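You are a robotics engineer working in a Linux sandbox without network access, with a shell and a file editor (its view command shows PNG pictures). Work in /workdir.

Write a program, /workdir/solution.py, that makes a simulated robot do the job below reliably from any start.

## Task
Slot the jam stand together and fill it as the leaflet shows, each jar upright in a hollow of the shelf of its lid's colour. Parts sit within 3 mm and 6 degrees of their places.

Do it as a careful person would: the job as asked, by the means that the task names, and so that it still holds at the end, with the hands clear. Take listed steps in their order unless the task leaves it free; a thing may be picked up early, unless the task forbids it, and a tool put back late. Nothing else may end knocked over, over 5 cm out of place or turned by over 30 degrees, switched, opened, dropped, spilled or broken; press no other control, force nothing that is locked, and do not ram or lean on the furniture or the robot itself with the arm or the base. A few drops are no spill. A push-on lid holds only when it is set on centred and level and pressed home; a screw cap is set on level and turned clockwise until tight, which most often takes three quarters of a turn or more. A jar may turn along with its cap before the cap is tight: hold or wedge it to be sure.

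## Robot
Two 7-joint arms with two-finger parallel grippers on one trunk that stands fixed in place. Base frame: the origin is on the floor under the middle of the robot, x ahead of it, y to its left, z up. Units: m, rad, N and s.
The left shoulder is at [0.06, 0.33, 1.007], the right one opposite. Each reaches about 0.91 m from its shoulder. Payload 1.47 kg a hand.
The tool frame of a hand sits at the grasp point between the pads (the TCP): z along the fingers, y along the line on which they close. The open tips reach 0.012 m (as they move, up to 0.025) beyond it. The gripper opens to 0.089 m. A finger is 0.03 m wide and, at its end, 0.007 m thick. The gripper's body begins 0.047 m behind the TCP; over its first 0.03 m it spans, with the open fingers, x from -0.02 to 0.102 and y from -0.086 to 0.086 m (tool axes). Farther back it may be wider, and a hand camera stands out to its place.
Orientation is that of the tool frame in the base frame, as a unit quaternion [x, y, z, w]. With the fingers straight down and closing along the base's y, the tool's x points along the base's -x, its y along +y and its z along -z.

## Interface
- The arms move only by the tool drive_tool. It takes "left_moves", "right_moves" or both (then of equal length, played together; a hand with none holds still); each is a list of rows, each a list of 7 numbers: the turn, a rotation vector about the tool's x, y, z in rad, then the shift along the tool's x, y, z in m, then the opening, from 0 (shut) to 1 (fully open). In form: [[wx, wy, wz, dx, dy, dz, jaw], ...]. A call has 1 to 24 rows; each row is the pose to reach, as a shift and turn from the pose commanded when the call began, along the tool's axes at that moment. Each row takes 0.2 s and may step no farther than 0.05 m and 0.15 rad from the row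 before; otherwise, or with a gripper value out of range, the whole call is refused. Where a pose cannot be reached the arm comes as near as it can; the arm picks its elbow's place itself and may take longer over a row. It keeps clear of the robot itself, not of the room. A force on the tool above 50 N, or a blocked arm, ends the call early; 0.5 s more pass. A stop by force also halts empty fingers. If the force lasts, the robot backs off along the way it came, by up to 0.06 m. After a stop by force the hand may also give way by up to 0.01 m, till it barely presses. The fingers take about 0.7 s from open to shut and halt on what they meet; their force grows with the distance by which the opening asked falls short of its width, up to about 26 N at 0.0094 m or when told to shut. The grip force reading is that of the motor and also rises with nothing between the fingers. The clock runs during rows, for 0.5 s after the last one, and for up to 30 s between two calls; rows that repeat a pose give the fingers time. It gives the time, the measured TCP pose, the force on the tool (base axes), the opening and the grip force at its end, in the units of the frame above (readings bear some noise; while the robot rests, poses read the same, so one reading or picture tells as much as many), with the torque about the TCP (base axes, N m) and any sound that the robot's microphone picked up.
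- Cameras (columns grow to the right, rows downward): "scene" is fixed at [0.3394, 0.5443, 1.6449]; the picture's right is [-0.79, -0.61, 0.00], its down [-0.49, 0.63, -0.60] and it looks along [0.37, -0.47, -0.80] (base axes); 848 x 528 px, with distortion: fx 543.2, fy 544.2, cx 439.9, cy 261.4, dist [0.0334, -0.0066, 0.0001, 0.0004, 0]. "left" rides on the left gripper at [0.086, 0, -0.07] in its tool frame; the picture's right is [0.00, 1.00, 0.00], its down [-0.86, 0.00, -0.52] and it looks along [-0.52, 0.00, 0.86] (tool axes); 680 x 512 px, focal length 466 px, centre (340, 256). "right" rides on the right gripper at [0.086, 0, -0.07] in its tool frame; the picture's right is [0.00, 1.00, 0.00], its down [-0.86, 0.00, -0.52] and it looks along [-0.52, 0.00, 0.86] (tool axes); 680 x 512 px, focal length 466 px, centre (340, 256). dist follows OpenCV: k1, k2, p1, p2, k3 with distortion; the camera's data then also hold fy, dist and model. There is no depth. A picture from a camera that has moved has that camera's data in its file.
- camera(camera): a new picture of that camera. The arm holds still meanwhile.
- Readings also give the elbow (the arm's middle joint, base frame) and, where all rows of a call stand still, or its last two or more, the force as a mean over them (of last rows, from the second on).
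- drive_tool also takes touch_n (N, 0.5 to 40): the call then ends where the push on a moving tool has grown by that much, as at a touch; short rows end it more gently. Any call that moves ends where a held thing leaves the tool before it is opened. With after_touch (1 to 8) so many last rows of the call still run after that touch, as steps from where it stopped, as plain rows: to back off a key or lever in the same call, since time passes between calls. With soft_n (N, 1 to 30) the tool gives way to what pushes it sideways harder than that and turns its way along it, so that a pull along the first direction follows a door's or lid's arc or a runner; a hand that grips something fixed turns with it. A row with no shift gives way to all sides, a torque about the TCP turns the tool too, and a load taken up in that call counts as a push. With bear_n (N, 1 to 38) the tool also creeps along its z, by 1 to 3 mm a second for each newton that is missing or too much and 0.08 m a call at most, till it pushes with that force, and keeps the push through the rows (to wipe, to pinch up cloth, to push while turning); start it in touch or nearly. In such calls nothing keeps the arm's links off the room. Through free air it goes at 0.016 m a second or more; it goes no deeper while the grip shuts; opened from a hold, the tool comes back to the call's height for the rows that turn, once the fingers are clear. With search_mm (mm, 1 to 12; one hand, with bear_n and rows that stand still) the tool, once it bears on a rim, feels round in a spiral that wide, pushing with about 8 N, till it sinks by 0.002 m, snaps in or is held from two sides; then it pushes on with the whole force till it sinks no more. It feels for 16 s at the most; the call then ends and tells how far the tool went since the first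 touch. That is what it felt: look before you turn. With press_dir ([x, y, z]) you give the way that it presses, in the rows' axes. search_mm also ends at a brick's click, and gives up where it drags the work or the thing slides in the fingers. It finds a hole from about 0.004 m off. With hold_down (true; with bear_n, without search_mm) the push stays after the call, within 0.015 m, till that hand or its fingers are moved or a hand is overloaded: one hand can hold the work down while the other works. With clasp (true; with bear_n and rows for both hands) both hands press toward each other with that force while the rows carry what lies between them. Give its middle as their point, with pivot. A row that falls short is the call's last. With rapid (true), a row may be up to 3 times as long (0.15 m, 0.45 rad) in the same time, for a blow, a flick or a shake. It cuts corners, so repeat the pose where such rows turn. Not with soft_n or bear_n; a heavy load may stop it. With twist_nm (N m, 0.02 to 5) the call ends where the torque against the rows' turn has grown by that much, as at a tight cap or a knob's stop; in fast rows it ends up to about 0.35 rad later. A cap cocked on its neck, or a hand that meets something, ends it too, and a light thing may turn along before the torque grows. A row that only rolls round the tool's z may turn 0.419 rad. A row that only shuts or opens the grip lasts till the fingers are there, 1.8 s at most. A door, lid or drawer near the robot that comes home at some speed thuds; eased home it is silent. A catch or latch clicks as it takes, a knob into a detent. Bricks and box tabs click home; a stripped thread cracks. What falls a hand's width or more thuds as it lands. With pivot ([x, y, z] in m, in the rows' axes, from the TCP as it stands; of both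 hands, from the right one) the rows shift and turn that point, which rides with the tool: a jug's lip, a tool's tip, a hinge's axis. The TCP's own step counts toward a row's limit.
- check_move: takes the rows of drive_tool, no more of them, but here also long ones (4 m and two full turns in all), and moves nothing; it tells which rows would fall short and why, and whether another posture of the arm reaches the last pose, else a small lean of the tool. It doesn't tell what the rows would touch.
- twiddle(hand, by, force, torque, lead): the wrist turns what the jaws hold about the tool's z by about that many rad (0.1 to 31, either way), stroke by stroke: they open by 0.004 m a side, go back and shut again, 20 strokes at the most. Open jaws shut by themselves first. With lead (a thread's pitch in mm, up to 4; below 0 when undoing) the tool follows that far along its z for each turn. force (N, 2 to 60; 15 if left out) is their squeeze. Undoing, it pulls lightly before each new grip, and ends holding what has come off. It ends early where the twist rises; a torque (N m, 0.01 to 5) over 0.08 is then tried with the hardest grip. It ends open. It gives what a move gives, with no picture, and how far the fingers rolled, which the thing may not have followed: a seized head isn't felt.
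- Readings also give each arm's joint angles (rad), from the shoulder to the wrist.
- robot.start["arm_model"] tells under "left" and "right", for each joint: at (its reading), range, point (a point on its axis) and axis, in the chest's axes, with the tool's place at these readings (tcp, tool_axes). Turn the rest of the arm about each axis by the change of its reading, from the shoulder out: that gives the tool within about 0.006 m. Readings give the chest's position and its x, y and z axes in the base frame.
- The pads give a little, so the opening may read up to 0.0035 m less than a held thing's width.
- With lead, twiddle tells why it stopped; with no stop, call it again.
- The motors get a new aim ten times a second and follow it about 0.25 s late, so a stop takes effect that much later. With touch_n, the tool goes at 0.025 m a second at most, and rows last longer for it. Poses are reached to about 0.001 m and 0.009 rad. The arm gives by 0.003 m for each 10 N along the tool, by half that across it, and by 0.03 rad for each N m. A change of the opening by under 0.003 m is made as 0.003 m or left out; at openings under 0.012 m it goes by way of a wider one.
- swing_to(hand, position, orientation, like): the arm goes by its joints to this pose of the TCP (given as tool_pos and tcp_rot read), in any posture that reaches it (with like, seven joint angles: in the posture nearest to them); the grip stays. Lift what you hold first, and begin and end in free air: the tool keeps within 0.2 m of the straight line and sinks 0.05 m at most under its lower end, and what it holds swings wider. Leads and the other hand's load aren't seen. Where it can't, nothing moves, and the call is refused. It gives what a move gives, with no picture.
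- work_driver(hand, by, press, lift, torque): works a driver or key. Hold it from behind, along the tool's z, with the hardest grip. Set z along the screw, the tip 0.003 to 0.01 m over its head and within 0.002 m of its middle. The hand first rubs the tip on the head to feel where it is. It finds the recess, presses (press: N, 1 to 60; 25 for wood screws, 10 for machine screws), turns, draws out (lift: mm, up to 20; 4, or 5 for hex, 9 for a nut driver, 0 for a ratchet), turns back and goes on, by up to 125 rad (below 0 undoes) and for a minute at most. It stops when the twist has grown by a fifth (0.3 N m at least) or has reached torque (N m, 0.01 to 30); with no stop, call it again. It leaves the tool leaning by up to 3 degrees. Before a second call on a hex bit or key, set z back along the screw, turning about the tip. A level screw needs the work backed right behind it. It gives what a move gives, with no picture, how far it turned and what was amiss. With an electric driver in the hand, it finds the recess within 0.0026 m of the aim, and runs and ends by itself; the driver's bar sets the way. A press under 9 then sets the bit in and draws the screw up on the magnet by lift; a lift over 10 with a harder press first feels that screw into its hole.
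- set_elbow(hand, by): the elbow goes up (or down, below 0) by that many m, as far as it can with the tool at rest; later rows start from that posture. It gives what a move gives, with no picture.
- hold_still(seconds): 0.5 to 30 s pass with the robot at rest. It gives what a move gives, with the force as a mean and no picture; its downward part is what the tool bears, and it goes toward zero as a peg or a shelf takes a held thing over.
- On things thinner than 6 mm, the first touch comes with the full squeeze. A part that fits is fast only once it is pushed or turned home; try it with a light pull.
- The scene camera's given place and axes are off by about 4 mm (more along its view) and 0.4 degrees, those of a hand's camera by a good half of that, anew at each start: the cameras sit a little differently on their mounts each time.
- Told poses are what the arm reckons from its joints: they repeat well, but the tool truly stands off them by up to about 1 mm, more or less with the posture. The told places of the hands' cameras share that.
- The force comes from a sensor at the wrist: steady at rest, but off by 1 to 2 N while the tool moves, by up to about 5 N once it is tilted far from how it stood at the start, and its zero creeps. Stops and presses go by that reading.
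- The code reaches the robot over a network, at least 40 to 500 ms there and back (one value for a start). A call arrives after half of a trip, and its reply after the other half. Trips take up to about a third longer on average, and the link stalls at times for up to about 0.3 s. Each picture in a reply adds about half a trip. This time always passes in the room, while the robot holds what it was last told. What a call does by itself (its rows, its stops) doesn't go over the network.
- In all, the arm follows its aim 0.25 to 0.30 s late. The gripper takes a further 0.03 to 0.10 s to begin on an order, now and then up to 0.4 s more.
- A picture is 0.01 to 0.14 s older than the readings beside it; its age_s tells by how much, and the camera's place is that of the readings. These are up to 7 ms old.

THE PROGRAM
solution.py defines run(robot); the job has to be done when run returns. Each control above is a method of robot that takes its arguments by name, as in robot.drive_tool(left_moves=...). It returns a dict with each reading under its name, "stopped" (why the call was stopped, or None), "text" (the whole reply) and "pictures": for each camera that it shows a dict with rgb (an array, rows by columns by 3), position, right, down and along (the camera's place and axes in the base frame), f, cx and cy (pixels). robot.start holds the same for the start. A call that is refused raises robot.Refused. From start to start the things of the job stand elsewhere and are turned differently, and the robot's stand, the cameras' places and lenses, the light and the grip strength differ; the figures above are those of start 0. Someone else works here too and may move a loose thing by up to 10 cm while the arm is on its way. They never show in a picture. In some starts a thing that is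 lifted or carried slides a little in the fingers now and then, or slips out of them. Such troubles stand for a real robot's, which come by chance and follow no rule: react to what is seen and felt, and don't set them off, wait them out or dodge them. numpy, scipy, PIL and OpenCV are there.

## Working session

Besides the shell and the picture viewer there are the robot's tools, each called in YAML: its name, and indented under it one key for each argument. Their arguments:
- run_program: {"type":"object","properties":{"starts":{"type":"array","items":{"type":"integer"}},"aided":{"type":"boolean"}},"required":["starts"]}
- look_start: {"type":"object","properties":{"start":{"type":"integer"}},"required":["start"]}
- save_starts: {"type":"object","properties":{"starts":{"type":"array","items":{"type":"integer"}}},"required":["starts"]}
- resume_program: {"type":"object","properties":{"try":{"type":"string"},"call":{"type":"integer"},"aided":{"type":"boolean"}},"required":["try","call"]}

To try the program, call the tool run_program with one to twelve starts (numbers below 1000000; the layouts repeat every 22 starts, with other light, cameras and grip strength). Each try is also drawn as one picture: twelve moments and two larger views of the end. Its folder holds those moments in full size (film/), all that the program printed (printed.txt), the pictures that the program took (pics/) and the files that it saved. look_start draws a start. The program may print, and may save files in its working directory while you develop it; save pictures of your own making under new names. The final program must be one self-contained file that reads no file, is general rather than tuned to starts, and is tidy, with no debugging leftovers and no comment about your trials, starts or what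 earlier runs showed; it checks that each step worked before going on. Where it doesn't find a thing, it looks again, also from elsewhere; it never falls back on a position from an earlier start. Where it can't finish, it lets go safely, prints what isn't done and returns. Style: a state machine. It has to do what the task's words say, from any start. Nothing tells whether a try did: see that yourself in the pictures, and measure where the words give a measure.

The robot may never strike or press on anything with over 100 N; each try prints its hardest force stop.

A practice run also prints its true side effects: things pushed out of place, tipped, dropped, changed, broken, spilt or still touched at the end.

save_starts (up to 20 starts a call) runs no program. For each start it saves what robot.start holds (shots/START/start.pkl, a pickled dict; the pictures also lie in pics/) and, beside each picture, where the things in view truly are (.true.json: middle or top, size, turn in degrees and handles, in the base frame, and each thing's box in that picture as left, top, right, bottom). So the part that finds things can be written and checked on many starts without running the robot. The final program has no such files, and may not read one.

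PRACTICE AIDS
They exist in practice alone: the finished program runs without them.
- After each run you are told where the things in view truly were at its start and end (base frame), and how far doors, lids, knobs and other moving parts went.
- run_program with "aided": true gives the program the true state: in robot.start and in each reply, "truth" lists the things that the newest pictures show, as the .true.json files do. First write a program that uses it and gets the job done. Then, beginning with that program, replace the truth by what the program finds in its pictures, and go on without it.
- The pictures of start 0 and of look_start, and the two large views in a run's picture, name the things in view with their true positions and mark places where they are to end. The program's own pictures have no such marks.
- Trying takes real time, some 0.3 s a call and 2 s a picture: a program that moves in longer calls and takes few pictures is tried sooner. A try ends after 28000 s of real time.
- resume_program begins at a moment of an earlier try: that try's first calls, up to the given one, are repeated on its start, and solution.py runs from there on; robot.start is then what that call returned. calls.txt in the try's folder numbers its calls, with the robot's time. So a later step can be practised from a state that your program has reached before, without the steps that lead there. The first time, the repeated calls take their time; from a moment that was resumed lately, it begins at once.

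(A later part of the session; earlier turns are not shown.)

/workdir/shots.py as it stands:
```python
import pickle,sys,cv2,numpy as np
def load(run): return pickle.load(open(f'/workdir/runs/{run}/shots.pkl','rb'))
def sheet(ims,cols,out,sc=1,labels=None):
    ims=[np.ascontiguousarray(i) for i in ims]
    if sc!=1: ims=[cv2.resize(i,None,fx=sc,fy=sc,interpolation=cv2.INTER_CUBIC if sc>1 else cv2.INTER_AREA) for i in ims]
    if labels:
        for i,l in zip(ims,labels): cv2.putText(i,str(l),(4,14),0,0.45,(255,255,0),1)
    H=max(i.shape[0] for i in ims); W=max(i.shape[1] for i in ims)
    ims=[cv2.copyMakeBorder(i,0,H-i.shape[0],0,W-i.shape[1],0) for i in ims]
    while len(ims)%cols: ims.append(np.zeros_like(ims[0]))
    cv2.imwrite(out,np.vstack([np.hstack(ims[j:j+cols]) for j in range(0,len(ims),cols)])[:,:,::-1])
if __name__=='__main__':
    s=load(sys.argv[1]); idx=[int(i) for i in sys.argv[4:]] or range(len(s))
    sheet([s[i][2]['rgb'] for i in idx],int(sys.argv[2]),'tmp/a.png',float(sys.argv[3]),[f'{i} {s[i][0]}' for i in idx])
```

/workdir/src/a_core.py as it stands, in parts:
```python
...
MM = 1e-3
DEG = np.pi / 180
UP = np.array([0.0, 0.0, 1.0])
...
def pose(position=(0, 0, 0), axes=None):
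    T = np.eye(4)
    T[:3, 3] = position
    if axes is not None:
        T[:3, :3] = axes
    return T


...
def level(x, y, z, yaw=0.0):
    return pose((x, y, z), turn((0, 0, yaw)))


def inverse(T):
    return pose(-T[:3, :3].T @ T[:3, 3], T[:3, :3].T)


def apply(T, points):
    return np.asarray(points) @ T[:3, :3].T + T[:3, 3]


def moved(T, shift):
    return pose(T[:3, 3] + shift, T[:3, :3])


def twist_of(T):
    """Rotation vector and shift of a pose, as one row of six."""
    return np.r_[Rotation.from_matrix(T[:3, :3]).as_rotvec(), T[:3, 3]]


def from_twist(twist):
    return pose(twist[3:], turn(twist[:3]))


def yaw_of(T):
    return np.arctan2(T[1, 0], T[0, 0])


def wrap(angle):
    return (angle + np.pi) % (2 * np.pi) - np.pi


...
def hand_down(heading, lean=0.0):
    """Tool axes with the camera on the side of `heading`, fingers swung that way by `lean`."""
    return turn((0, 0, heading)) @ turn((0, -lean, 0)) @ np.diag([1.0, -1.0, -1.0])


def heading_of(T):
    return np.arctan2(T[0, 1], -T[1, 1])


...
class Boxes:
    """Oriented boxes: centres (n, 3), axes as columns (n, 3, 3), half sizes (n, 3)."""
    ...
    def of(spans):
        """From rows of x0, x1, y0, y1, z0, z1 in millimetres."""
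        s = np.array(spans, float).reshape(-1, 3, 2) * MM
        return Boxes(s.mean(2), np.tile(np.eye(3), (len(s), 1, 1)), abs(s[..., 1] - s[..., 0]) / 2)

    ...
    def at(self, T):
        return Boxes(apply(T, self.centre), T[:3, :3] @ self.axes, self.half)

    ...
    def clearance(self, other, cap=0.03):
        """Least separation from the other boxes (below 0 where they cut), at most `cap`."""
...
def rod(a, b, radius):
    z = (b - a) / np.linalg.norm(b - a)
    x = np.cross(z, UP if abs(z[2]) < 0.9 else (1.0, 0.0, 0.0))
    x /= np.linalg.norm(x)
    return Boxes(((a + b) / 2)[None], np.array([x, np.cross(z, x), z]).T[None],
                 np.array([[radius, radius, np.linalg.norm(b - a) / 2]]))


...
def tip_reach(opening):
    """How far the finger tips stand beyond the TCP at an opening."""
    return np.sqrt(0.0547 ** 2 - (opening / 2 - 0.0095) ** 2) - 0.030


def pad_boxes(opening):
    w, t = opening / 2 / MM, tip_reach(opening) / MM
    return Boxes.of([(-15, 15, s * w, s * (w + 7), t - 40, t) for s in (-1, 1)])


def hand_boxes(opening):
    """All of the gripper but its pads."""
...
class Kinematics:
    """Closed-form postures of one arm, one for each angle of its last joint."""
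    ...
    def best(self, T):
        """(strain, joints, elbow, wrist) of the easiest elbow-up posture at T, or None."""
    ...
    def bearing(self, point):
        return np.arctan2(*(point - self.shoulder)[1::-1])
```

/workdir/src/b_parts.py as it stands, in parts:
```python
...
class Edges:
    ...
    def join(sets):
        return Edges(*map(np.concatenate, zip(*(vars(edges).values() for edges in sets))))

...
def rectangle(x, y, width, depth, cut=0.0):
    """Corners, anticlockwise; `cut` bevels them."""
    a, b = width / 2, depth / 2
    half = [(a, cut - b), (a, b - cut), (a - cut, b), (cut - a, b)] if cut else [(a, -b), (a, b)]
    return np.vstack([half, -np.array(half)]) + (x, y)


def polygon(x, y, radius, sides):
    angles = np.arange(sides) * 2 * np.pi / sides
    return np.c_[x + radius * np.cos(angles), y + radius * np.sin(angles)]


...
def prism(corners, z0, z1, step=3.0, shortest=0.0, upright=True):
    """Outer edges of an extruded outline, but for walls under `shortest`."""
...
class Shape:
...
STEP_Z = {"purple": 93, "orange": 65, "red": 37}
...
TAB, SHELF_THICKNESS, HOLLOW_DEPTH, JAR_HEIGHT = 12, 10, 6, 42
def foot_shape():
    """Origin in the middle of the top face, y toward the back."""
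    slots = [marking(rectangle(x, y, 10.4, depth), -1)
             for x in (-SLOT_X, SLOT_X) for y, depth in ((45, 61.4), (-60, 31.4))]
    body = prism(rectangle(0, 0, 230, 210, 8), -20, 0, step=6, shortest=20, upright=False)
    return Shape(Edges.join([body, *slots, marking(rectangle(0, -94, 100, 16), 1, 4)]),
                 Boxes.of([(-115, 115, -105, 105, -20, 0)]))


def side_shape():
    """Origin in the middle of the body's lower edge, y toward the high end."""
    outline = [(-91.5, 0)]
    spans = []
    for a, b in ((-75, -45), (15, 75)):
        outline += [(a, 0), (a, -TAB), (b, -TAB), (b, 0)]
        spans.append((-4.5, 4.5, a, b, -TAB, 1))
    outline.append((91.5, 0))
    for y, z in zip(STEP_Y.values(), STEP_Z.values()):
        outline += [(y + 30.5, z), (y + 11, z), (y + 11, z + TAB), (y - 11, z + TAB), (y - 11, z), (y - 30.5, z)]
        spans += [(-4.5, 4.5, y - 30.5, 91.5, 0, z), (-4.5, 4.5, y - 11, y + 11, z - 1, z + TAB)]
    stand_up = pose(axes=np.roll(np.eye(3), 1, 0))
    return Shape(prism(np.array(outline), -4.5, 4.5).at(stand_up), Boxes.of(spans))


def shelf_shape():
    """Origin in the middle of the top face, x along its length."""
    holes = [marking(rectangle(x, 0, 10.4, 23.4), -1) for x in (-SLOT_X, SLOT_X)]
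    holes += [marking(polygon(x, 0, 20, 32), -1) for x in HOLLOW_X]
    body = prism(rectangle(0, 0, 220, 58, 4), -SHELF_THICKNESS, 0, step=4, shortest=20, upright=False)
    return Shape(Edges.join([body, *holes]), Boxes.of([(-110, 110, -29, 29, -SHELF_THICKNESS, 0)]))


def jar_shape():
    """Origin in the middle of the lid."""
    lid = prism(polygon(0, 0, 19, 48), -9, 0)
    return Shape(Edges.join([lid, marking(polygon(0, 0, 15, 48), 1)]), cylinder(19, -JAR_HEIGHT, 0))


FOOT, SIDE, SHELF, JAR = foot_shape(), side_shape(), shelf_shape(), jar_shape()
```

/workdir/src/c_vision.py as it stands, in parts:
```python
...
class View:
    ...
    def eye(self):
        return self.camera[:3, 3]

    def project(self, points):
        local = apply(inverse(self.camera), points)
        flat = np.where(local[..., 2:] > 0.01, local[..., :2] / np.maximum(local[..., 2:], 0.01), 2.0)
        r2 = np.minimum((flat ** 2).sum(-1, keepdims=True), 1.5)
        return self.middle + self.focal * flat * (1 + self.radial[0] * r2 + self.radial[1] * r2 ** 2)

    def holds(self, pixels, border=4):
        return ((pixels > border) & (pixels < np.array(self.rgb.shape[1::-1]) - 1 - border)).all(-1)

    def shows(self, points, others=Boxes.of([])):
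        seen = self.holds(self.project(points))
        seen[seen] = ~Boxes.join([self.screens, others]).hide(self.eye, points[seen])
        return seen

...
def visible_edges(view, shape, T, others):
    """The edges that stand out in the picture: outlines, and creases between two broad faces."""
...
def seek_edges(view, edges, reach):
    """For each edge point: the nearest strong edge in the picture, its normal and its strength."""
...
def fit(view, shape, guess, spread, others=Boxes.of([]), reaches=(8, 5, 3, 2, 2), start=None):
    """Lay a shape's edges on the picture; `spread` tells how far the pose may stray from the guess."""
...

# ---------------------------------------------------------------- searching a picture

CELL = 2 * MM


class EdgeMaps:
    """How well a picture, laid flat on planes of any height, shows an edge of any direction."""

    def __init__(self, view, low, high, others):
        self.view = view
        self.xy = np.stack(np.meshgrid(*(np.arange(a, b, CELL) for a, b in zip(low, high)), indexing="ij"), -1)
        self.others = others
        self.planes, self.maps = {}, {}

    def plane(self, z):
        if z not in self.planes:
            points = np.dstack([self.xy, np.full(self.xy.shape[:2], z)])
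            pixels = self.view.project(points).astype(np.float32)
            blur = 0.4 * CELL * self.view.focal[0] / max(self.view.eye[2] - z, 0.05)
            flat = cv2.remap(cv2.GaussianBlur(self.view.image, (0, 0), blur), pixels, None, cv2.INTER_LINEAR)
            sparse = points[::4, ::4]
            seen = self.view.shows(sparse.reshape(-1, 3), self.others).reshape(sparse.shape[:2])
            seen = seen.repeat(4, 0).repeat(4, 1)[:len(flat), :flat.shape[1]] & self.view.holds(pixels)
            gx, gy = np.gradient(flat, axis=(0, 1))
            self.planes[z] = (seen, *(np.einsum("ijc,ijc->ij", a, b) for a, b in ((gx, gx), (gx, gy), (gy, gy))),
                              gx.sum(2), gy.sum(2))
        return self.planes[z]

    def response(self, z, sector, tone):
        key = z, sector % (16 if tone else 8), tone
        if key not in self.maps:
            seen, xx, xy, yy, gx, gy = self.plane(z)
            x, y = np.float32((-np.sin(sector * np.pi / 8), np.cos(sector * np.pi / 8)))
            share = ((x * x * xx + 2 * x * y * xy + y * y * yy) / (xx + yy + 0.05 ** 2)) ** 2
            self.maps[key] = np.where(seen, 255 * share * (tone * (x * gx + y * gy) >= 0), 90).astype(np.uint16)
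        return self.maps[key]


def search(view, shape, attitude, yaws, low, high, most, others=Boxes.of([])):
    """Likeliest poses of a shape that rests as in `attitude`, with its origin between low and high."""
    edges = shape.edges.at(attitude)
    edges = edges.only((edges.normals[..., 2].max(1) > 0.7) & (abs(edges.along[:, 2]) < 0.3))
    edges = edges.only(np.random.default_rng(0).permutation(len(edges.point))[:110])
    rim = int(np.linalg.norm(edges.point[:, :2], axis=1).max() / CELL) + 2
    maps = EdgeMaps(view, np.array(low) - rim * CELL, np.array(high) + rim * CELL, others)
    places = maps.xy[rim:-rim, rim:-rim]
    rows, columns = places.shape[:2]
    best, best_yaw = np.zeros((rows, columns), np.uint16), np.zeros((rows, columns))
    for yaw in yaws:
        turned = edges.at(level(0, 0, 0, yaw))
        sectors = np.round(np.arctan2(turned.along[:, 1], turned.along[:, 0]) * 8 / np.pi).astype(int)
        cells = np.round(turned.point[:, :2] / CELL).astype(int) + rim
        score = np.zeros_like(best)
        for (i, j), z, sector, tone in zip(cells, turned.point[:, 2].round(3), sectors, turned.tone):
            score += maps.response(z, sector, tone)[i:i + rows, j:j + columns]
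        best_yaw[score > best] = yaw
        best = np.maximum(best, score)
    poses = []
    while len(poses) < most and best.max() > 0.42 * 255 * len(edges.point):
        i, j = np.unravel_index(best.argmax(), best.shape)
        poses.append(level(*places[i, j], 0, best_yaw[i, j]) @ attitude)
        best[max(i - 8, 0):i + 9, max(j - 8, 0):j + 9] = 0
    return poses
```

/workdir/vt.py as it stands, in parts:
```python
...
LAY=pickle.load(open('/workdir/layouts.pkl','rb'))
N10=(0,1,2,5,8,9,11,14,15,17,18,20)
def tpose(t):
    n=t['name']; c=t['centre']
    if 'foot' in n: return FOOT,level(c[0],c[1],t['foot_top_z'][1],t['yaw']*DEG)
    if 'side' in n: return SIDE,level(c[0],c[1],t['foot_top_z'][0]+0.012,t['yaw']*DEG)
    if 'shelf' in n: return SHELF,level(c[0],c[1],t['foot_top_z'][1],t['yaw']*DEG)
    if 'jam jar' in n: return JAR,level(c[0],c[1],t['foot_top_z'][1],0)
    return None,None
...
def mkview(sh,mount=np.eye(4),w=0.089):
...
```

View /workdir/tmp/a.png

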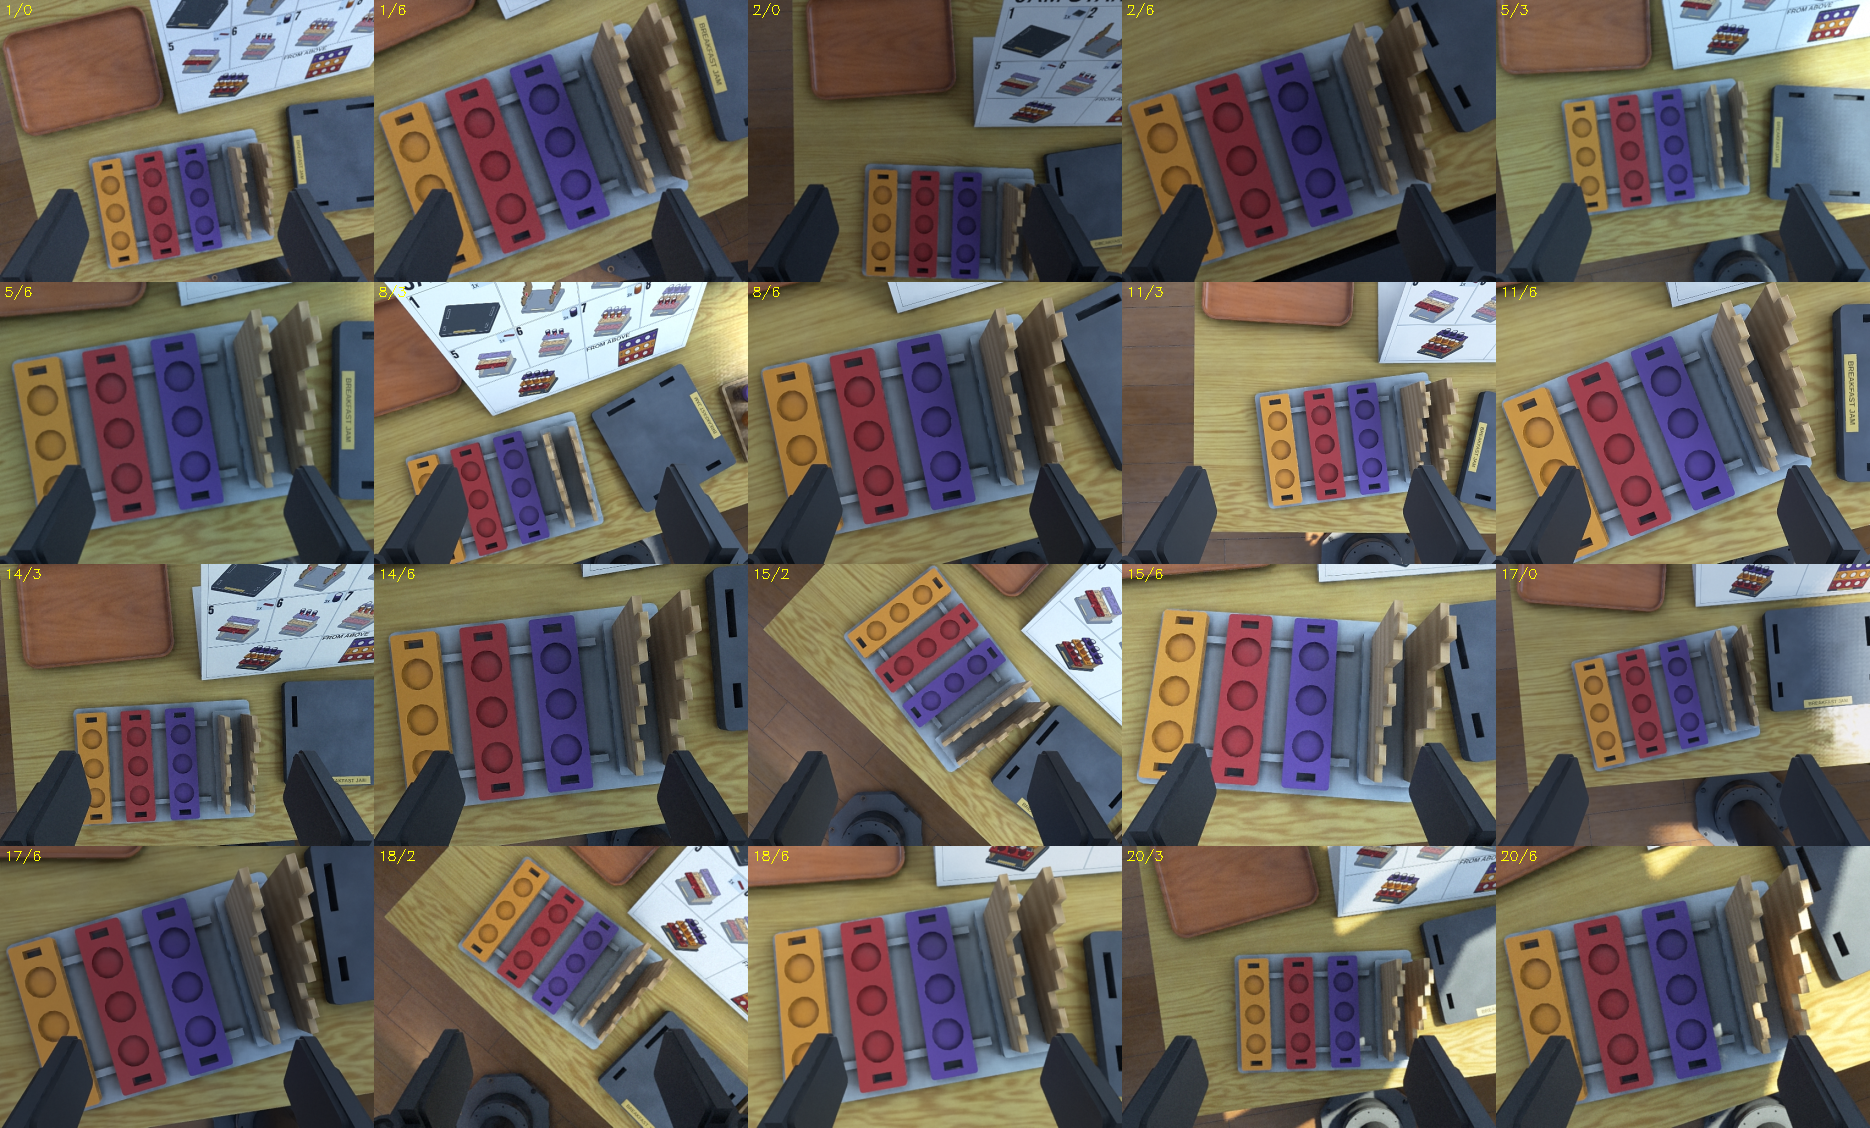

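```bash
cd /workdir && python3 - <<'E'
p='src/c_vision.py'; s=open(p).read()
s=s.replace('''

# ---------------------------------------------------------------- searching a picture
''','''

def adjoint(T):
    R = T[:3, :3]
    return np.block([[R, 0 * R], [np.cross(T[:3, 3], R.T).T, R]])


MOUNT_SPREAD = np.array([0.005, 0.005, 0.005, 3 * MM, 3 * MM, 5 * MM])
ARM_SPREAD = np.array([0.0006, 0.0006, 0.0006, 0.3 * MM, 0.3 * MM, 0.3 * MM])


def calibrate(sightings):
    """The mount that brings one camera's sightings (view, part, fit) of level parts into agreement."""
    views = list(dict.fromkeys(view for view, _, _ in sightings))
    parts = list(dict.fromkeys(part for _, part, _ in sightings))
    spread = np.r_[MOUNT_SPREAD, np.tile(ARM_SPREAD, len(views)), np.ones(3 * len(parts))]
    normal, pull = np.diag(spread ** -2), np.zeros(len(spread))
    for view, part, seen in sightings:
        in_camera = inverse(view.camera) @ seen.pose
        v, p = 6 + 6 * views.index(view), 6 + 6 * len(views) + 3 * parts.index(part)
        J = np.zeros((6, len(spread)))
        J[:, :6] = J[:, v:v + 6] = adjoint(inverse(in_camera))
        J[2:5, p:p + 3] = -np.eye(3)
        normal += J.T @ seen.information @ J
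        pull += J.T @ seen.information @ twist_of(inverse(view.told @ in_camera) @ part.pose)
    return from_twist(np.linalg.solve(normal, pull)[:6])


# ---------------------------------------------------------------- searching a picture
''')
open(p,'w').write(s)
E
cat >> vt.py <<'E'
class Pt:
    def __init__(s,name,shape,pose): s.name,s.shape,s.pose=name,shape,pose
GROUND=Boxes.of([(0,2e3,-2e3,2e3,700,749)]); RACK=Boxes.of([(0,2e3,-2e3,2e3,700,767.5)])
def parts_of(n): return [Pt(t['name'],*tpose(t)) for k in LAY[n] for t in LAY[n][k] if tpose(t)[0]]
def oth(parts,p): return Boxes.join([RACK if p.shape is SIDE else GROUND]+[q.shape.boxes.at(q.pose) for q in parts if q is not p])
def calibrated(n):
    s=load(f'010_start{n}'); views=[mkview(x) for x in s]; parts=parts_of(n); mounts={}
    for h in ('left','right'):
        vs=[v for v in views if v.hand==h]
        for it in range(2):
            S=[]
            for v in vs:
                for p in parts:
                    if p.shape in (FOOT,SHELF):
                        f=fit(v,p.shape,p.pose,(.02,.02,.1,.01,.01,.01),oth(parts,p),reaches=(8,5,3,2,2) if it==0 else (4,2,2))
                        if f.support>0.8 and f.count>120: S.append((v,p,f))
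            m=calibrate(S)
            for v in vs: v.mount=m
        mounts[h]=m
    return s,views,parts,mounts
E
cat > tmp/v3.py <<'E'
exec(open('/workdir/vt.py').read())
M={}
for n in N10:
    s,views,parts,mounts=calibrated(n); M[n]=mounts; mean={}
    for h in mounts:
        res=[]
        for p in parts:
            if p.shape not in (FOOT,SHELF): continue
            e=[]
            for v in views:
                if v.hand!=h: continue
                f=fit(v,p.shape,p.pose,(.001,.001,.1,.01,.01,.0005),oth(parts,p),reaches=(4,2,2))
                if f.support>0.8 and f.count>120: e.append(twist_of(inverse(p.pose)@f.pose)[2:]*1e3)
            if len(e)>1: e=np.array(e); mean[h,p.name]=e.mean(0); res+=list(e-e.mean(0))
        print(n,h,twist_of(mounts[h])*1e3,'rms',np.sqrt((np.array(res)**2).mean(0)),'max',abs(np.array(res)).max(0))
    if ('left','slate foot') in mean: print('   L-R foot',mean['left','slate foot']-mean['right','slate foot'])
pickle.dump(M,open('/workdir/tmp/mounts.pkl','wb'))
E
python3 tmp/v3.py
```

```text
0 left [-1.46 -1.65  9.85 -1.22  1.4  -0.51] rms [0.67 0.31 0.27 0.33] max [1.24 0.71 0.66 0.79]
0 right [-2.35  1.93  5.48  0.86 -0.25  0.13] rms [2.24 0.31 0.19 0.17] max [4.42 0.46 0.31 0.26]
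1 left [-0.08  0.31  1.49  1.28 -1.25 -1.75] rms [0.94 0.3  0.25 0.13] max [3.21 0.54 0.65 0.29]
1 right [-4.97  0.29  2.25 -0.03  0.52 -1.81] rms [0.89 0.19 0.27 0.05] max [1.24 0.31 0.5  0.08]
   L-R foot [-5.36  0.84  1.77 -0.08]
2 left [-1.37  0.22 -3.41  1.47 -0.27 -4.52] rms [0.92 0.33 0.19 0.18] max [1.67 0.59 0.45 0.39]
2 right [-6.11 -3.91 -1.57 -2.79 -1.03 -2.43] rms [0.2  0.14 0.15 0.17] max [0.3  0.18 0.24 0.3 ]
   L-R foot [-1.16  0.82 -0.97 -0.02]
5 left [-0.31  0.4  -2.94 -1.46  0.44 -1.23] rms [1.14 0.22 0.26 0.17] max [2.44 0.43 0.59 0.33]
5 right [-1.68 -0.44  2.    0.71 -0.35 -4.22] rms [0.35 0.29 0.16 0.13] max [0.6  0.55 0.23 0.22]
   L-R foot [ 0.87 -0.76 -0.78 -0.1 ]
8 left [-1.5  -1.94  0.64 -0.14  1.03 -2.27] rms [0.34 0.11 0.18 0.09] max [0.73 0.2  0.34 0.17]
8 right [ 0.31  4.   -1.1  -0.75  0.07 -1.18] rms [0.7  0.28 0.27 0.2 ] max [1.36 0.51 0.52 0.33]
   L-R foot [ 2.34  0.2   0.29 -0.18]
9 left [-4.18  2.41 -0.02  0.69 -0.69  2.27] rms [0.45 0.17 0.17 0.11] max [1.   0.42 0.35 0.27]
9 right [ 3.77  3.12  0.83  1.6  -1.66  7.04] rms [0.24 0.22 0.1  0.16] max [0.37 0.37 0.16 0.23]
   L-R foot [-0.72 -0.61 -1.26 -0.11]
11 left [-0.41 -1.39  1.36 -0.61  0.5  -3.13] rms [0.46 0.23 0.16 0.14] max [0.92 0.58 0.37 0.24]
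11 right [-3.75  0.6   3.59  1.65 -0.92  0.52] rms [0.26 0.07 0.18 0.11] max [0.48 0.11 0.31 0.14]
   L-R foot [ 1.91 -0.8  -0.01 -0.03]
14 left [-2.24  0.39 -0.23 -0.34 -0.66  1.12] rms [0.43 0.1  0.13 0.13] max [0.88 0.21 0.29 0.32]
14 right [ 0.58 -2.78  0.49 -0.43 -1.21  2.66] rms [1.25 0.09 0.08 0.29] max [2.42 0.15 0.12 0.47]
   L-R foot [-1.46  0.53 -0.17  0.01]
15 left [-8.7  -2.94  2.4  -1.36  1.65  1.28] rms [0.68 0.27 0.33 0.14] max [1.41 0.45 0.54 0.25]
15 right [ 2.4   0.25  0.19  1.47 -1.47 -1.38] rms [0.26 0.06 0.06 0.12] max [0.43 0.1  0.11 0.22]
17 left [-7.    2.   -1.34 -1.12 -2.65  0.79] rms [0.53 0.11 0.13 0.29] max [1.26 0.27 0.26 0.76]
17 right [ 0.93 -2.32  1.85  0.76 -3.76 -1.27] rms [0.6  0.32 0.26 0.24] max [1.05 0.43 0.42 0.41]
   L-R foot [-1.01  0.15  2.12  0.02]
18 left [ 6.36 -5.2   1.58 -3.71 -0.02 -0.36] rms [0.58 0.36 0.44 0.1 ] max [1.28 0.62 0.88 0.24]
18 right [ 2.05  0.97  1.21 -0.61  0.19 -7.22] rms [0.64 0.32 0.34 0.18] max [1.32 0.56 0.59 0.39]
20 left [ 5.05  0.44  1.26  1.45 -0.07  1.13] rms [0.39 0.24 0.26 0.18] max [0.9  0.53 0.66 0.39]
20 right [-3.02  1.21 -3.72  3.72 -0.23 -3.02] rms [0.59 0.2  0.21 0.16] max [0.93 0.27 0.41 0.22]
   L-R foot [-1.75  2.09 -0.67  0.05]
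```

```bash
cd /workdir && cat >> vt.py <<'E'
def loaded(n):
    M=pickle.load(open('/workdir/tmp/mounts.pkl','rb'))[n]; s=load(f'010_start{n}'); views=[mkview(x) for x in s]
    for v,x in zip(views,s): v.mount=M.get(v.hand,np.eye(4)); v.tag=x[0]
    return views,parts_of(n)
E
cat > tmp/v4.py <<'E'
exec(open('/workdir/vt.py').read())
from collections import defaultdict
G=defaultdict(list); Z=defaultdict(list)
for n in N10:
    views,parts=loaded(n)
    for v in views:
        if v.tag in('survey','scene'): continue
        for p in parts:
            if p.shape is JAR and v.tag!='jar': continue
            o=oth(parts,p); f=fit(v,p.shape,p.pose,(.001,.004 if p.shape is SIDE else .001,.1 if p.shape is not JAR else .001,.01,.01,.0003),o,reaches=(6,4,2,2))
            if f.support<0.65 or f.count<80: continue
            Z[p.name.split()[-1]].append([f.support,*twist_of(inverse(p.pose)@f.pose)*1e3])
            e=visible_edges(v,p.shape,f.pose,o); w=e.at(f.pose); fo,no,st=seek_edges(v,w,3)
            d=((fo-v.project(w.point))*no).sum(1)*np.linalg.norm(w.point-v.eye,axis=1)/466*1e3
            for pt,al,nn,wn,wp,t,dd,ss in zip(e.point*1e3,e.along,e.normals,w.normals,w.point,e.tone,d,st):
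                face=np.sign(wn@(v.eye-wp)); kind='crease' if face.min()>0 else 'sil'
                if face[0]<0: dd=-dd
                if p.shape is JAR: k=('jar',t,round(pt[2]),kind,abs(al[2])>.5)
                elif p.shape is SHELF: k=('shelf',t,'hollow') if t and abs(pt[0])<85 else ('shelf',t,round(pt[2]),kind,'x' if abs(al[0])>.5 else 'y')
                elif p.shape is FOOT: k=('foot',t,round(pt[2]),kind,tuple(np.round(al[:2]).astype(int).tolist()))
                else:
                    tab=round(pt[2]) in(49,77,105) and abs(al[2])<.5
                    k=('side','tab' if tab else 'bottom' if pt[2]<1 else 'body',kind,'xyz'[np.argmax(abs(al))])
                G[str(k)].append((dd,ss))
for k in sorted(G):
    a=np.array(G[k]); d=a[a[:,1]>.5,0]
    print(k.replace('np.int64','').replace('np.',''),len(a),'str %.2f'%a[:,1].mean(),np.percentile(d,[25,50,75]))
for k in Z: print(k,len(Z[k]),np.mean(Z[k],0),np.std(Z[k],0))
E
python3 tmp/v4.py
```

```text
('foot', (-1), 0, 'crease', (-1, 0)) 515 str 0.99 [-0.21 -0.07  0.04]
('foot', (-1), 0, 'crease', (0, -1)) 2628 str 0.99 [0.01 0.09 0.19]
('foot', (-1), 0, 'crease', (0, 1)) 2618 str 0.99 [0.01 0.11 0.24]
('foot', (-1), 0, 'crease', (1, 0)) 525 str 0.99 [0.03 0.14 0.24]
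('foot', (0), -20, 'sil', (-1, 0)) 183 str 0.90 [0.56 0.81 1.  ]
('foot', (0), -20, 'sil', (0, 1)) 342 str 0.92 [0.63 1.17 1.52]
('foot', (0), -20, 'sil', (1, 0)) 115 str 0.90 [0.48 0.76 1.15]
('foot', (0), 0, 'crease', (-1, 0)) 112 str 0.99 [-0.26 -0.18 -0.07]
('foot', (0), 0, 'crease', (0, -1)) 352 str 0.99 [-0.03  0.03  0.1 ]
('foot', (0), 0, 'crease', (1, 0)) 168 str 0.98 [-0.44 -0.25 -0.12]
('foot', (0), 0, 'sil', (-1, 0)) 1297 str 0.94 [-0.07  0.01  0.1 ]
('foot', (0), 0, 'sil', (0, -1)) 1166 str 0.95 [0.08 0.17 0.27]
('foot', (0), 0, 'sil', (0, 1)) 1154 str 0.94 [0.07 0.18 0.34]
('foot', (0), 0, 'sil', (1, 0)) 1269 str 0.95 [0.19 0.29 0.39]
('foot', (1), 0, 'crease', (-1, 0)) 1050 str 0.99 [0.04 0.11 0.19]
('foot', (1), 0, 'crease', (0, -1)) 180 str 0.99 [-0.37 -0.28 -0.16]
('foot', (1), 0, 'crease', (0, 1)) 160 str 0.99 [-0.28 -0.2  -0.13]
('foot', (1), 0, 'crease', (1, 0)) 1043 str 0.99 [-0.39 -0.29 -0.2 ]
('jar', (0), -2, 'sil', True_) 36 str 0.97 [0.14 0.2  0.32]
('jar', (0), -5, 'sil', True_) 26 str 0.97 [0.09 0.17 0.28]
('jar', (0), -8, 'sil', True_) 25 str 0.98 [0.08 0.19 0.3 ]
('jar', (0), -9, 'sil', False_) 516 str 0.96 [-0.44 -0.1   0.09]
('jar', (0), 0, 'crease', False_) 239 str 0.95 [-0.25 -0.17 -0.06]
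('jar', (0), 0, 'sil', False_) 2661 str 0.96 [0.36 0.58 0.83]
('jar', (1), 0, 'crease', False_) 4224 str 0.97 [-0.24 -0.13 -0.06]
('shelf', (-1), 'hollow') 10928 str 0.98 [0.07 0.16 0.27]
('shelf', (-1), 0, 'crease', 'x') 1260 str 0.99 [-0.17 -0.05  0.08]
('shelf', (-1), 0, 'crease', 'y') 2927 str 0.99 [-0.24 -0.02  0.18]
('shelf', (0), -10, 'sil', 'x') 4397 str 0.94 [0.01 0.12 0.4 ]
('shelf', (0), -10, 'sil', 'y') 122 str 0.91 [0.1  0.33 0.64]
('shelf', (0), 0, 'crease', 'x') 1601 str 0.96 [-0.12 -0.05  0.03]
('shelf', (0), 0, 'sil', 'x') 7239 str 0.95 [-0.03  0.04  0.12]
('shelf', (0), 0, 'sil', 'y') 2280 str 0.96 [-0.05  0.    0.06]
('side', 'body', 'crease', 'x') 243 str 0.96 [-0.25 -0.06  0.05]
('side', 'body', 'crease', 'y') 2901 str 0.94 [-0.24 -0.13 -0.04]
('side', 'body', 'crease', 'z') 195 str 0.80 [-0.23  0.05  0.22]
('side', 'body', 'sil', 'x') 769 str 0.90 [-0.05  0.04  0.15]
('side', 'body', 'sil', 'y') 3203 str 0.94 [0.   0.09 0.2 ]
('side', 'body', 'sil', 'z') 5670 str 0.93 [-0.03  0.07  0.17]
('side', 'bottom', 'sil', 'x') 24 str 0.94 [0.16 0.31 0.39]
('side', 'bottom', 'sil', 'y') 2578 str 0.84 [-0.09  0.07  0.28]
('side', 'tab', 'crease', 'x') 108 str 0.89 [-0.36 -0.1   0.11]
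('side', 'tab', 'crease', 'y') 1636 str 0.95 [-1.67 -1.43 -1.24]
('side', 'tab', 'sil', 'x') 970 str 0.85 [-0.03  0.11  0.67]
('side', 'tab', 'sil', 'y') 1988 str 0.97 [0.   0.08 0.18]
side 103 [ 0.84  0.06 -1.61 -0.94  0.16  0.09 -0.16] [0.04 0.15 3.12 4.76 0.66 0.49 0.09]
shelf 128 [ 0.95 -0.04 -0.02  0.05  0.2   0.22  0.05] [0.03 0.06 0.11 4.59 0.6  0.47 0.11]
foot 59 [ 0.93 -0.   -0.01  0.31  0.03  0.07  0.02] [0.07 0.12 0.07 6.54 0.74 0.85 0.13]
jar 88 [ 0.82  0.02 -0.01  0.    0.09  0.19  0.03] [0.07 0.02 0.02 0.   0.76 0.69 0.04]
```

```bash
cd /workdir && python3 - <<'E'
p='src/b_parts.py'; s=open(p).read()
s=s.replace("8), -20, 0, step=6","8), -17.5, 0, step=6").replace("rectangle(0, -94, 100, 16)","rectangle(0, -94.2, 100.4, 16.2)")
s=s.replace("polygon(x, 0, 20, 32)","polygon(x, 0, 19.85, 32)").replace("prism(polygon(0, 0, 19, 48), -9, 0)","prism(polygon(0, 0, 18.75, 48), -9.5, -0.8)").replace("polygon(0, 0, 15, 48)","polygon(0, 0, 15.1, 48)")
s=s.replace('''    stand_up = pose(axes=np.roll(np.eye(3), 1, 0))
    return Shape(prism(np.array(outline), -4.5, 4.5).at(stand_up), Boxes.of(spans))''','''    edges = prism(np.array(outline), -4.5, 4.5).at(pose(axes=np.roll(np.eye(3), 1, 0)))
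    on_tab = np.isin(np.round(edges.point[:, 2] / MM) - TAB, list(STEP_Z.values()))
    edges.widths[on_tab] = 0.1 * MM  # a tab's crown is rounded: only its outline counts
    return Shape(edges, Boxes.of(spans))''')
open(p,'w').write(s)
p='src/c_vision.py'; s=open(p).read()
i=s.index('class EdgeMaps'); j=s.index('def search(')
s=s[:i]+'''class EdgeMaps:
    """How well pictures, laid flat on a plane of some height, show an edge of some direction."""

    def __init__(self, views, low, high, others):
        self.views, self.others = views, others
        self.xy = np.stack(np.meshgrid(*(np.arange(a, b, CELL) for a, b in zip(low, high)), indexing="ij"), -1)
        self.planes, self.maps = {}, {}

    def flatten(self, view, z):
        """Where the plane is seen, the gradient's squares, and the gradient of brightness."""
        points = np.dstack([self.xy, np.full(self.xy.shape[:2], z)])
        pixels = view.project(points).astype(np.float32)
        blur = 0.4 * CELL * view.focal[0] / max(view.eye[2] - z, 0.05)
        flat = cv2.remap(cv2.GaussianBlur(view.image, (0, 0), blur), pixels, None, cv2.INTER_LINEAR)
        sparse = points[::4, ::4]
        seen = view.shows(sparse.reshape(-1, 3), self.others).reshape(sparse.shape[:2])
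        seen = seen.repeat(4, 0).repeat(4, 1)[:len(flat), :flat.shape[1]] & view.holds(pixels)
        gx, gy = np.gradient(flat, axis=(0, 1))
        squares = np.array([np.einsum("ijc,ijc->ij", a, b) for a, b in ((gx, gx), (gx, gy), (gy, gy))])
        return seen, *(seen * squares / (squares[0] + squares[2] + 0.07 ** 2)), gx.sum(2), gy.sum(2)

    def response(self, z, sector, tone):
        key = z, sector % (16 if tone else 8), tone
        if z not in self.planes:
            self.planes[z] = [self.flatten(view, z) for view in self.views]
        if key not in self.maps:
            x, y = np.float32((-np.sin(sector * np.pi / 8), np.cos(sector * np.pi / 8)))
            total, count = np.float32((0.1, 0.3))
            for seen, xx, xy, yy, gx, gy in self.planes[z]:
                total = total + (x * x * xx + 2 * x * y * xy + y * y * yy) ** 2 * (tone * (x * gx + y * gy) >= 0)
                count = count + seen
            self.maps[key] = (255 * total / count).astype(np.uint16)
        return self.maps[key]


'''+s[j:].replace('def search(view,','def search(views,').replace('EdgeMaps(view,','EdgeMaps(views,').replace('0.42 * 255','0.37 * 255').replace("sectors, turned.tone)","sectors, turned.tone.tolist())")
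open(p,'w').write(s)
E
cat > tmp/v5.py <<'E'
exec(open('/workdir/vt.py').read())
for n in N10:
    views,parts=loaded(n); tr=[p.pose for p in parts if p.shape is SIDE]
    c0=tr[0][:2,3]
    for name,vs in (('surv',[v for v in views if v.tag=='survey']),('cal',[v for v in views if v.tag=='calib' and v.hand=='left']),('one',[v for v in views if v.tag=='side'])):
        if not vs: continue
        t0=time.time(); c=search(vs,SIDE,level(0,0,.768),np.arange(0,360,3)*DEG,c0-.2,c0+.2,8); line=f'{n} {name} {time.time()-t0:.1f}s '
        for P in c:
            F=[fit(v,SIDE,P,(.002,.01,.03,.003,.003,.001),RACK,reaches=(5,3,2)) for v in vs]
            sup=sum(f.support*f.count for f in F)/(sum(f.count for f in F)+1)
            ok=any(np.linalg.norm(P[:2,3]-T[:2,3])<0.005 and abs(wrap(yaw_of(T)-yaw_of(P)))<0.07 for T in tr)
            line+=('' if ok else '!')+f'{sup*100:.0f} '
        print(line,end='| ')
    print()
E
python3 tmp/v5.py
```

```text
0 surv 0.7s 86 83 !29 !29 !28 !32 !38 !30 | 0 cal 0.5s 91 82 !26 !29 !28 !26 !23 !34 | 0 one 0.2s 81 !59 !28 !29 !45 !60 !27 !26 | 
1 surv 0.6s 81 !67 !60 !57 82 !56 !45 !58 | 1 cal 0.5s 90 !30 !32 83 !32 !27 !26 !32 | 1 one 0.2s 75 !25 !66 !55 !65 !31 !27 !37 | 
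2 surv 0.6s !48 !56 !44 !49 !54 !46 !51 !44 | 2 cal 0.5s 85 87 !32 !30 !26 !28 !27 !28 | 2 one 0.2s 81 !62 76 !69 !32 !48 !26 !50 | 
5 surv 0.7s 86 77 !30 !27 !28 !35 !28 !28 | 5 cal 0.5s 87 81 !29 !25 !26 !25 !21 !27 | 5 one 0.2s 84 !60 !52 83 !41 !38 !15 !42 | 
8 surv 0.6s 82 !51 88 !46 !45 !38 !37 !48 | 8 cal 0.5s 93 88 !26 !23 !28 !36 !19 !23 | 8 one 0.2s 86 !50 !52 !51 89 !49 !35 !23 | 
9 surv 0.6s 79 88 !37 !51 !36 !28 !28 !35 | 9 cal 0.6s 88 91 !41 !39 !39 !31 !46 !30 | 9 one 0.3s 85 !57 !53 !24 88 !32 !51 !45 | 
11 surv 0.7s 89 88 !41 !38 !43 !37 !41 !41 | 11 cal 0.5s 93 88 !29 !33 !24 !32 !22 !25 | 11 one 0.3s 89 !64 !55 !47 !36 !46 !49 !24 | 
14 surv 0.6s 88 86 !59 !40 !48 !39 !45 !41 | 14 cal 0.5s 94 87 !31 !39 !39 !36 !37 !26 | 14 one 0.2s 91 !64 !50 !50 !24 !50 !30 !35 | 
15 surv 0.6s 87 83 !43 !29 !28 !40 !28 !39 | 15 cal 0.5s 91 !35 89 !32 !28 !30 !38 !33 | 
17 surv 0.6s 88 88 !33 !27 !29 !37 !31 !43 | 17 cal 0.5s 89 89 !27 !27 !26 !39 !35 !30 | 17 one 0.2s 92 89 !58 !60 !23 !53 !39 !39 | 
18 surv 0.6s 82 79 !26 !27 !63 !28 !44 !35 | 18 cal 0.5s 86 81 !32 !27 !33 !25 !28 !23 | 
20 surv 0.6s 86 86 !40 !46 !40 !34 !34 !37 | 20 cal 0.5s 88 90 !29 !41 !30 !29 !28 !36 | 20 one 0.2s 85 !59 !27 89 !66 !25 !27 !47 | 
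```

```bash
cd /workdir && cat > src/d_plan.py <<'E'


# ---------------------------------------------------------------- grasps

@dataclass(eq=False)
class Grasp:
    tool: np.ndarray        # the TCP in the part's frame
    opening: float          # to come down and to let go
    width: float            # what the shut gripper should read
    cost: float
    feel_floor: bool = False


def side_grasps():
    """Across the thickness, as deep as the palm allows."""
    for way, lean, y in itertools.product((-1, 1), (0, 15, 30, 45, 60), (-65, -30, 5, 35, 65)):
        axes = hand_down(way * np.pi / 2, lean * DEG)
        top = max(z for c, z in STEP_Z.items() if y > STEP_Y[c] - 31)
        for z in range(max(top - 45, 20), top - 16, 3):
            tool = pose(np.array([0, y, z]) * MM - (tip_reach(9 * MM) - 8 * MM) * axes[:, 2], axes)
            if hand_boxes(26 * MM).at(tool).clearance(SIDE.boxes) > 6 * MM:
                yield Grasp(tool, 26 * MM, 9 * MM, ((y - 10) / 60) ** 2 + ((lean - 20) / 60) ** 2 + 0.1 * (way > 0))
                break


def shelf_grasps():
    """Across the width, or by the wall between a hollow and the edge."""
    for way, lean in itertools.product((-1, 1), np.array([0, 20, 30, 45, 60]) * DEG):
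        axes = hand_down(np.arccos(way), lean)

        def dipped(x, y, depth, width):
            """The TCP at which the pads' tips lie `depth` under the top, evenly about x."""
            ahead = min(30 * MM * np.cos(lean), depth / max(np.tan(lean), 1e-3))
            behind = depth * np.tan(lean)
            corner = np.array([x * MM - way * (ahead - behind) / 2, y, -depth])
            return pose(corner + axes @ (15 * MM, 0, -tip_reach(width)), axes)

        for x in (-58, -29, 0, 29, 58):
            yield Grasp(dipped(x, 0, 8.5 * MM, 58 * MM), 70 * MM, 58 * MM, (x / 80) ** 2 + 0.5 * lean ** 2)
        wall = (10 if lean else 16) * MM
        for x in HOLLOW_X:
            yield Grasp(dipped(x, wall / 2 - 29 * MM, 5.2 * MM, wall), wall + 10 * MM, wall,
                        0.3 + (x / 80) ** 2 + 0.8 * lean ** 2, feel_floor=True)


def jar_grasps():
    for lean in (10, 20, 30, 40, 50):
        axes = hand_down(0, lean * DEG)
        yield Grasp(pose(-12 * MM * UP - (tip_reach(38 * MM) - 12 * MM) * axes[:, 2], axes),
                    47 * MM, 37.5 * MM, ((lean - 20) / 50) ** 2)


GRASPS = {SIDE: list(side_grasps()), SHELF: list(shelf_grasps()), JAR: list(jar_grasps())}
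SYMMETRY = {SIDE: 1, SHELF: 2, JAR: 24}


def effort(kinematics, tool, opening, obstacles):
    """How hard and how tight it is to come down to a tool pose; infinite where it can't be done."""
    if abs(wrap(heading_of(tool) - kinematics.bearing(tool[:3, 3]))) > 2.6:
        return np.inf
    low, high = kinematics.best(tool), kinematics.best(moved(tool, 0.1 * UP))
    if low is None or high is None:
        return np.inf
    strain, _, elbow, wrist = low
    hand = Boxes.join([pad_boxes(opening), hand_boxes(opening)])
    room = min(hand.at(moved(tool, rise * UP)).clearance(obstacles, 8 * MM) for rise in (0, 0.025, 0.06))
    arm = Boxes.join([rod(elbow, wrist, 0.05), rod(wrist, apply(tool, (0, 0, -0.2)), 0.05)])
    if room < 0.8 * MM or arm.clearance(obstacles) < 5 * MM:
        return np.inf
    return max(strain, high[0]) + 1.5 * MM / room


def easiest(kinematics, shape, T, grasp, obstacles):
    """(effort, pose) for the easiest of the ways round in which a shape can be taken to lie at T."""
    ways = [T @ level(0, 0, 0, 2 * np.pi * k / SYMMETRY[shape]) for k in range(SYMMETRY[shape])]
    return min(((effort(kinematics, P @ grasp.tool, grasp.opening, obstacles), P) for P in ways),
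               key=lambda way: way[0])
E
cat > tmp/p1.py <<'E'
exec(open('/workdir/vt.py').read())
print({k:len(v) for k,v in zip('side shelf jar'.split(),GRASPS.values())})
def desc(g,shape): 
    lean=np.degrees(np.arccos(-g.tool[2,2])); return f"{lean:.0f}@{g.tool[1 if shape is SIDE else 0,3]*1e3:.0f}"+('p' if g.feel_floor else '')
for n in range(22):
    st=pickle.load(open(f'/workdir/shots/{n}/start.pkl','rb'))
    K={h:Kinematics(st['arm_model'][h],np.array(st['chest position'])) for h in ('left','right')}
    parts=parts_of(n); foot=[p for p in parts if p.shape is FOOT][0]
    leaf=LAY[n].get('leaflet')
    line=f'{n} '; t0=time.time()
    def plan(p,goal,start=None):
        ob=Boxes.join([GROUND]+[q.shape.boxes.at(q.pose) for q in parts if q is not p]); best=(np.inf,)
        for h in K:
            for g in GRASPS[p.shape]:
                a=easiest(K[h],p.shape,p.pose if start is None else start,g,ob)[0]
                if a+g.cost<best[0]:
                    c=a+g.cost+easiest(K[h],p.shape,goal,g,ob)[0]
                    if c<best[0]: best=(c,h,g)
        return best
    def show(b,shape): return f'{b[1][0].upper()}{desc(b[2],shape)}:{b[0]:.1f} ' if b[0]<np.inf else 'NONE '
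    sides=[p for p in parts if p.shape is SIDE]
    for x in sorted((-96,96),key=lambda x:-apply(foot.pose,(x*MM,0,0))[0]):
        goal=foot.pose@level(x*MM,0,0); b,p=min(((plan(p,goal),p) for p in sides),key=lambda a:a[0][0]); sides.remove(p); p.pose=goal; line+=show(b,SIDE)
    line+='| '; free=[]
    for c in STEP_Y:
        p=[p for p in parts if p.name==c+' jar shelf'][0]; goal=foot.pose@level(0,STEP_Y[c]*MM,(STEP_Z[c]+10)*MM); b=plan(p,goal); line+=show(b,SHELF)
        if b[0]>3 and free: line+='('+show(plan(p,free[0]),SHELF)+show(plan(p,goal,free[0]),SHELF)+') '
        free.append(p.pose); p.pose=goal
    line+='| '; worst=(0,)
    for c in STEP_Y:
        js=[p for p in parts if p.name==c+' jam jar']
        for x,p in zip(HOLLOW_X,js):
            goal=foot.pose@level(x*MM,STEP_Y[c]*MM,(STEP_Z[c]+46)*MM); b=plan(p,goal); p.pose=goal
            if b[0]>worst[0]: worst=b
    print(line+show(worst,JAR),f'{time.time()-t0:.0f}s')
E
python3 tmp/p1.py
```

```text
{'side': 39, 'shelf': 80, 'jar': 5}
0 NONE R45@-7:0.7 | L30@2:0.6 L30@-2p:1.2 L45@-7p:1.4 | R50@-9:2.6  2s
1 R0@-30:1.2 R0@5:0.5 | L0@0:0.4 L0@0p:0.7 L0@0p:0.8 | R10@-2:0.9  4s
2 R0@-30:1.2 R0@5:0.5 | R0@0:0.4 L0@0p:1.0 R20@-0p:0.9 | R10@-2:1.3  4s
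3 R0@-30:1.2 R15@1:0.5 | R30@2:0.6 L0@0p:0.7 L0@0p:0.7 | R20@-4:0.8  3s
4 R0@-30:1.2 R15@1:0.5 | L20@3:0.5 L0@0p:0.7 L0@0p:0.7 | R10@-2:0.9  3s
5 NONE L15@1:0.5 | L30@-2:0.7 L20@0p:0.8 L20@0p:0.8 | R10@-2:0.9  2s
6 L15@-34:1.4 R15@1:0.5 | L20@-3:0.5 L0@0p:0.7 L0@0p:0.7 | R10@-2:0.9  3s
7 L15@-34:1.2 L15@1:0.5 | L20@3:0.5 L0@0p:0.7 L0@0p:0.7 | R10@-2:1.2  3s
8 NONE R15@1:0.5 | L0@0:0.4 L20@-0p:0.9 L30@-60p:1.7 | R20@-4:2.1  2s
9 L15@-34:1.3 L45@-7:0.8 | NONE L45@-7p:1.6 L20@-0p:0.8 | R30@-6:1.6  2s
10 R0@-30:1.2 R15@1:0.5 | R30@31:0.7 L45@-65p:2.0 L30@-2p:1.0 | R10@-2:0.8  2s
11 R0@-30:1.2 L15@1:0.5 | R20@3:0.5 L30@2p:1.0 L20@0p:0.8 | R10@-2:1.0  3s
12 R15@-34:1.5 L15@1:0.5 | L0@0:0.4 L20@-0p:0.8 L20@-0p:0.8 | R10@-2:1.0  3s
13 L15@-34:1.2 L15@1:0.5 | L20@-3:0.5 L0@0p:0.7 L0@0p:0.7 | R20@-4:1.2  2s
14 L0@-30:1.2 R15@1:0.5 | R30@-2:0.6 L20@-0p:0.8 L0@0p:0.7 | R10@-2:0.9  3s
15 R0@-30:1.2 R15@1:0.5 | R20@3:0.4 NONE (L45@62:1.4 R20@-0p:0.8 ) R30@-2p:1.2 | R10@-2:0.9  3s
16 L15@-34:1.3 L15@1:0.5 | L20@3:0.6 L0@0p:0.7 L0@0p:0.7 | R10@-2:0.9  3s
17 R15@-34:1.3 L15@1:0.5 | L20@-3:0.5 L0@0p:0.7 L0@0p:0.7 | R10@-2:1.0  3s
18 R0@-30:1.2 R15@1:0.5 | R20@3:0.4 R45@-65p:1.7 R30@-2p:0.9 | R10@-2:0.9  3s
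19 R0@-30:1.2 L15@1:0.5 | R30@2:0.6 L20@0p:0.8 L0@0p:0.7 | R10@-2:1.0  3s
20 R0@-30:1.2 R15@1:0.5 | R30@2p:1.4 L45@-65p:2.6 R45@-7p:1.2 | R20@-4:1.0  3s
21 L15@-34:1.2 R30@-3:0.7 | R30@31:0.7 L30@-2p:1.0 L20@-0p:0.8 | R10@-2:0.9  3s
```

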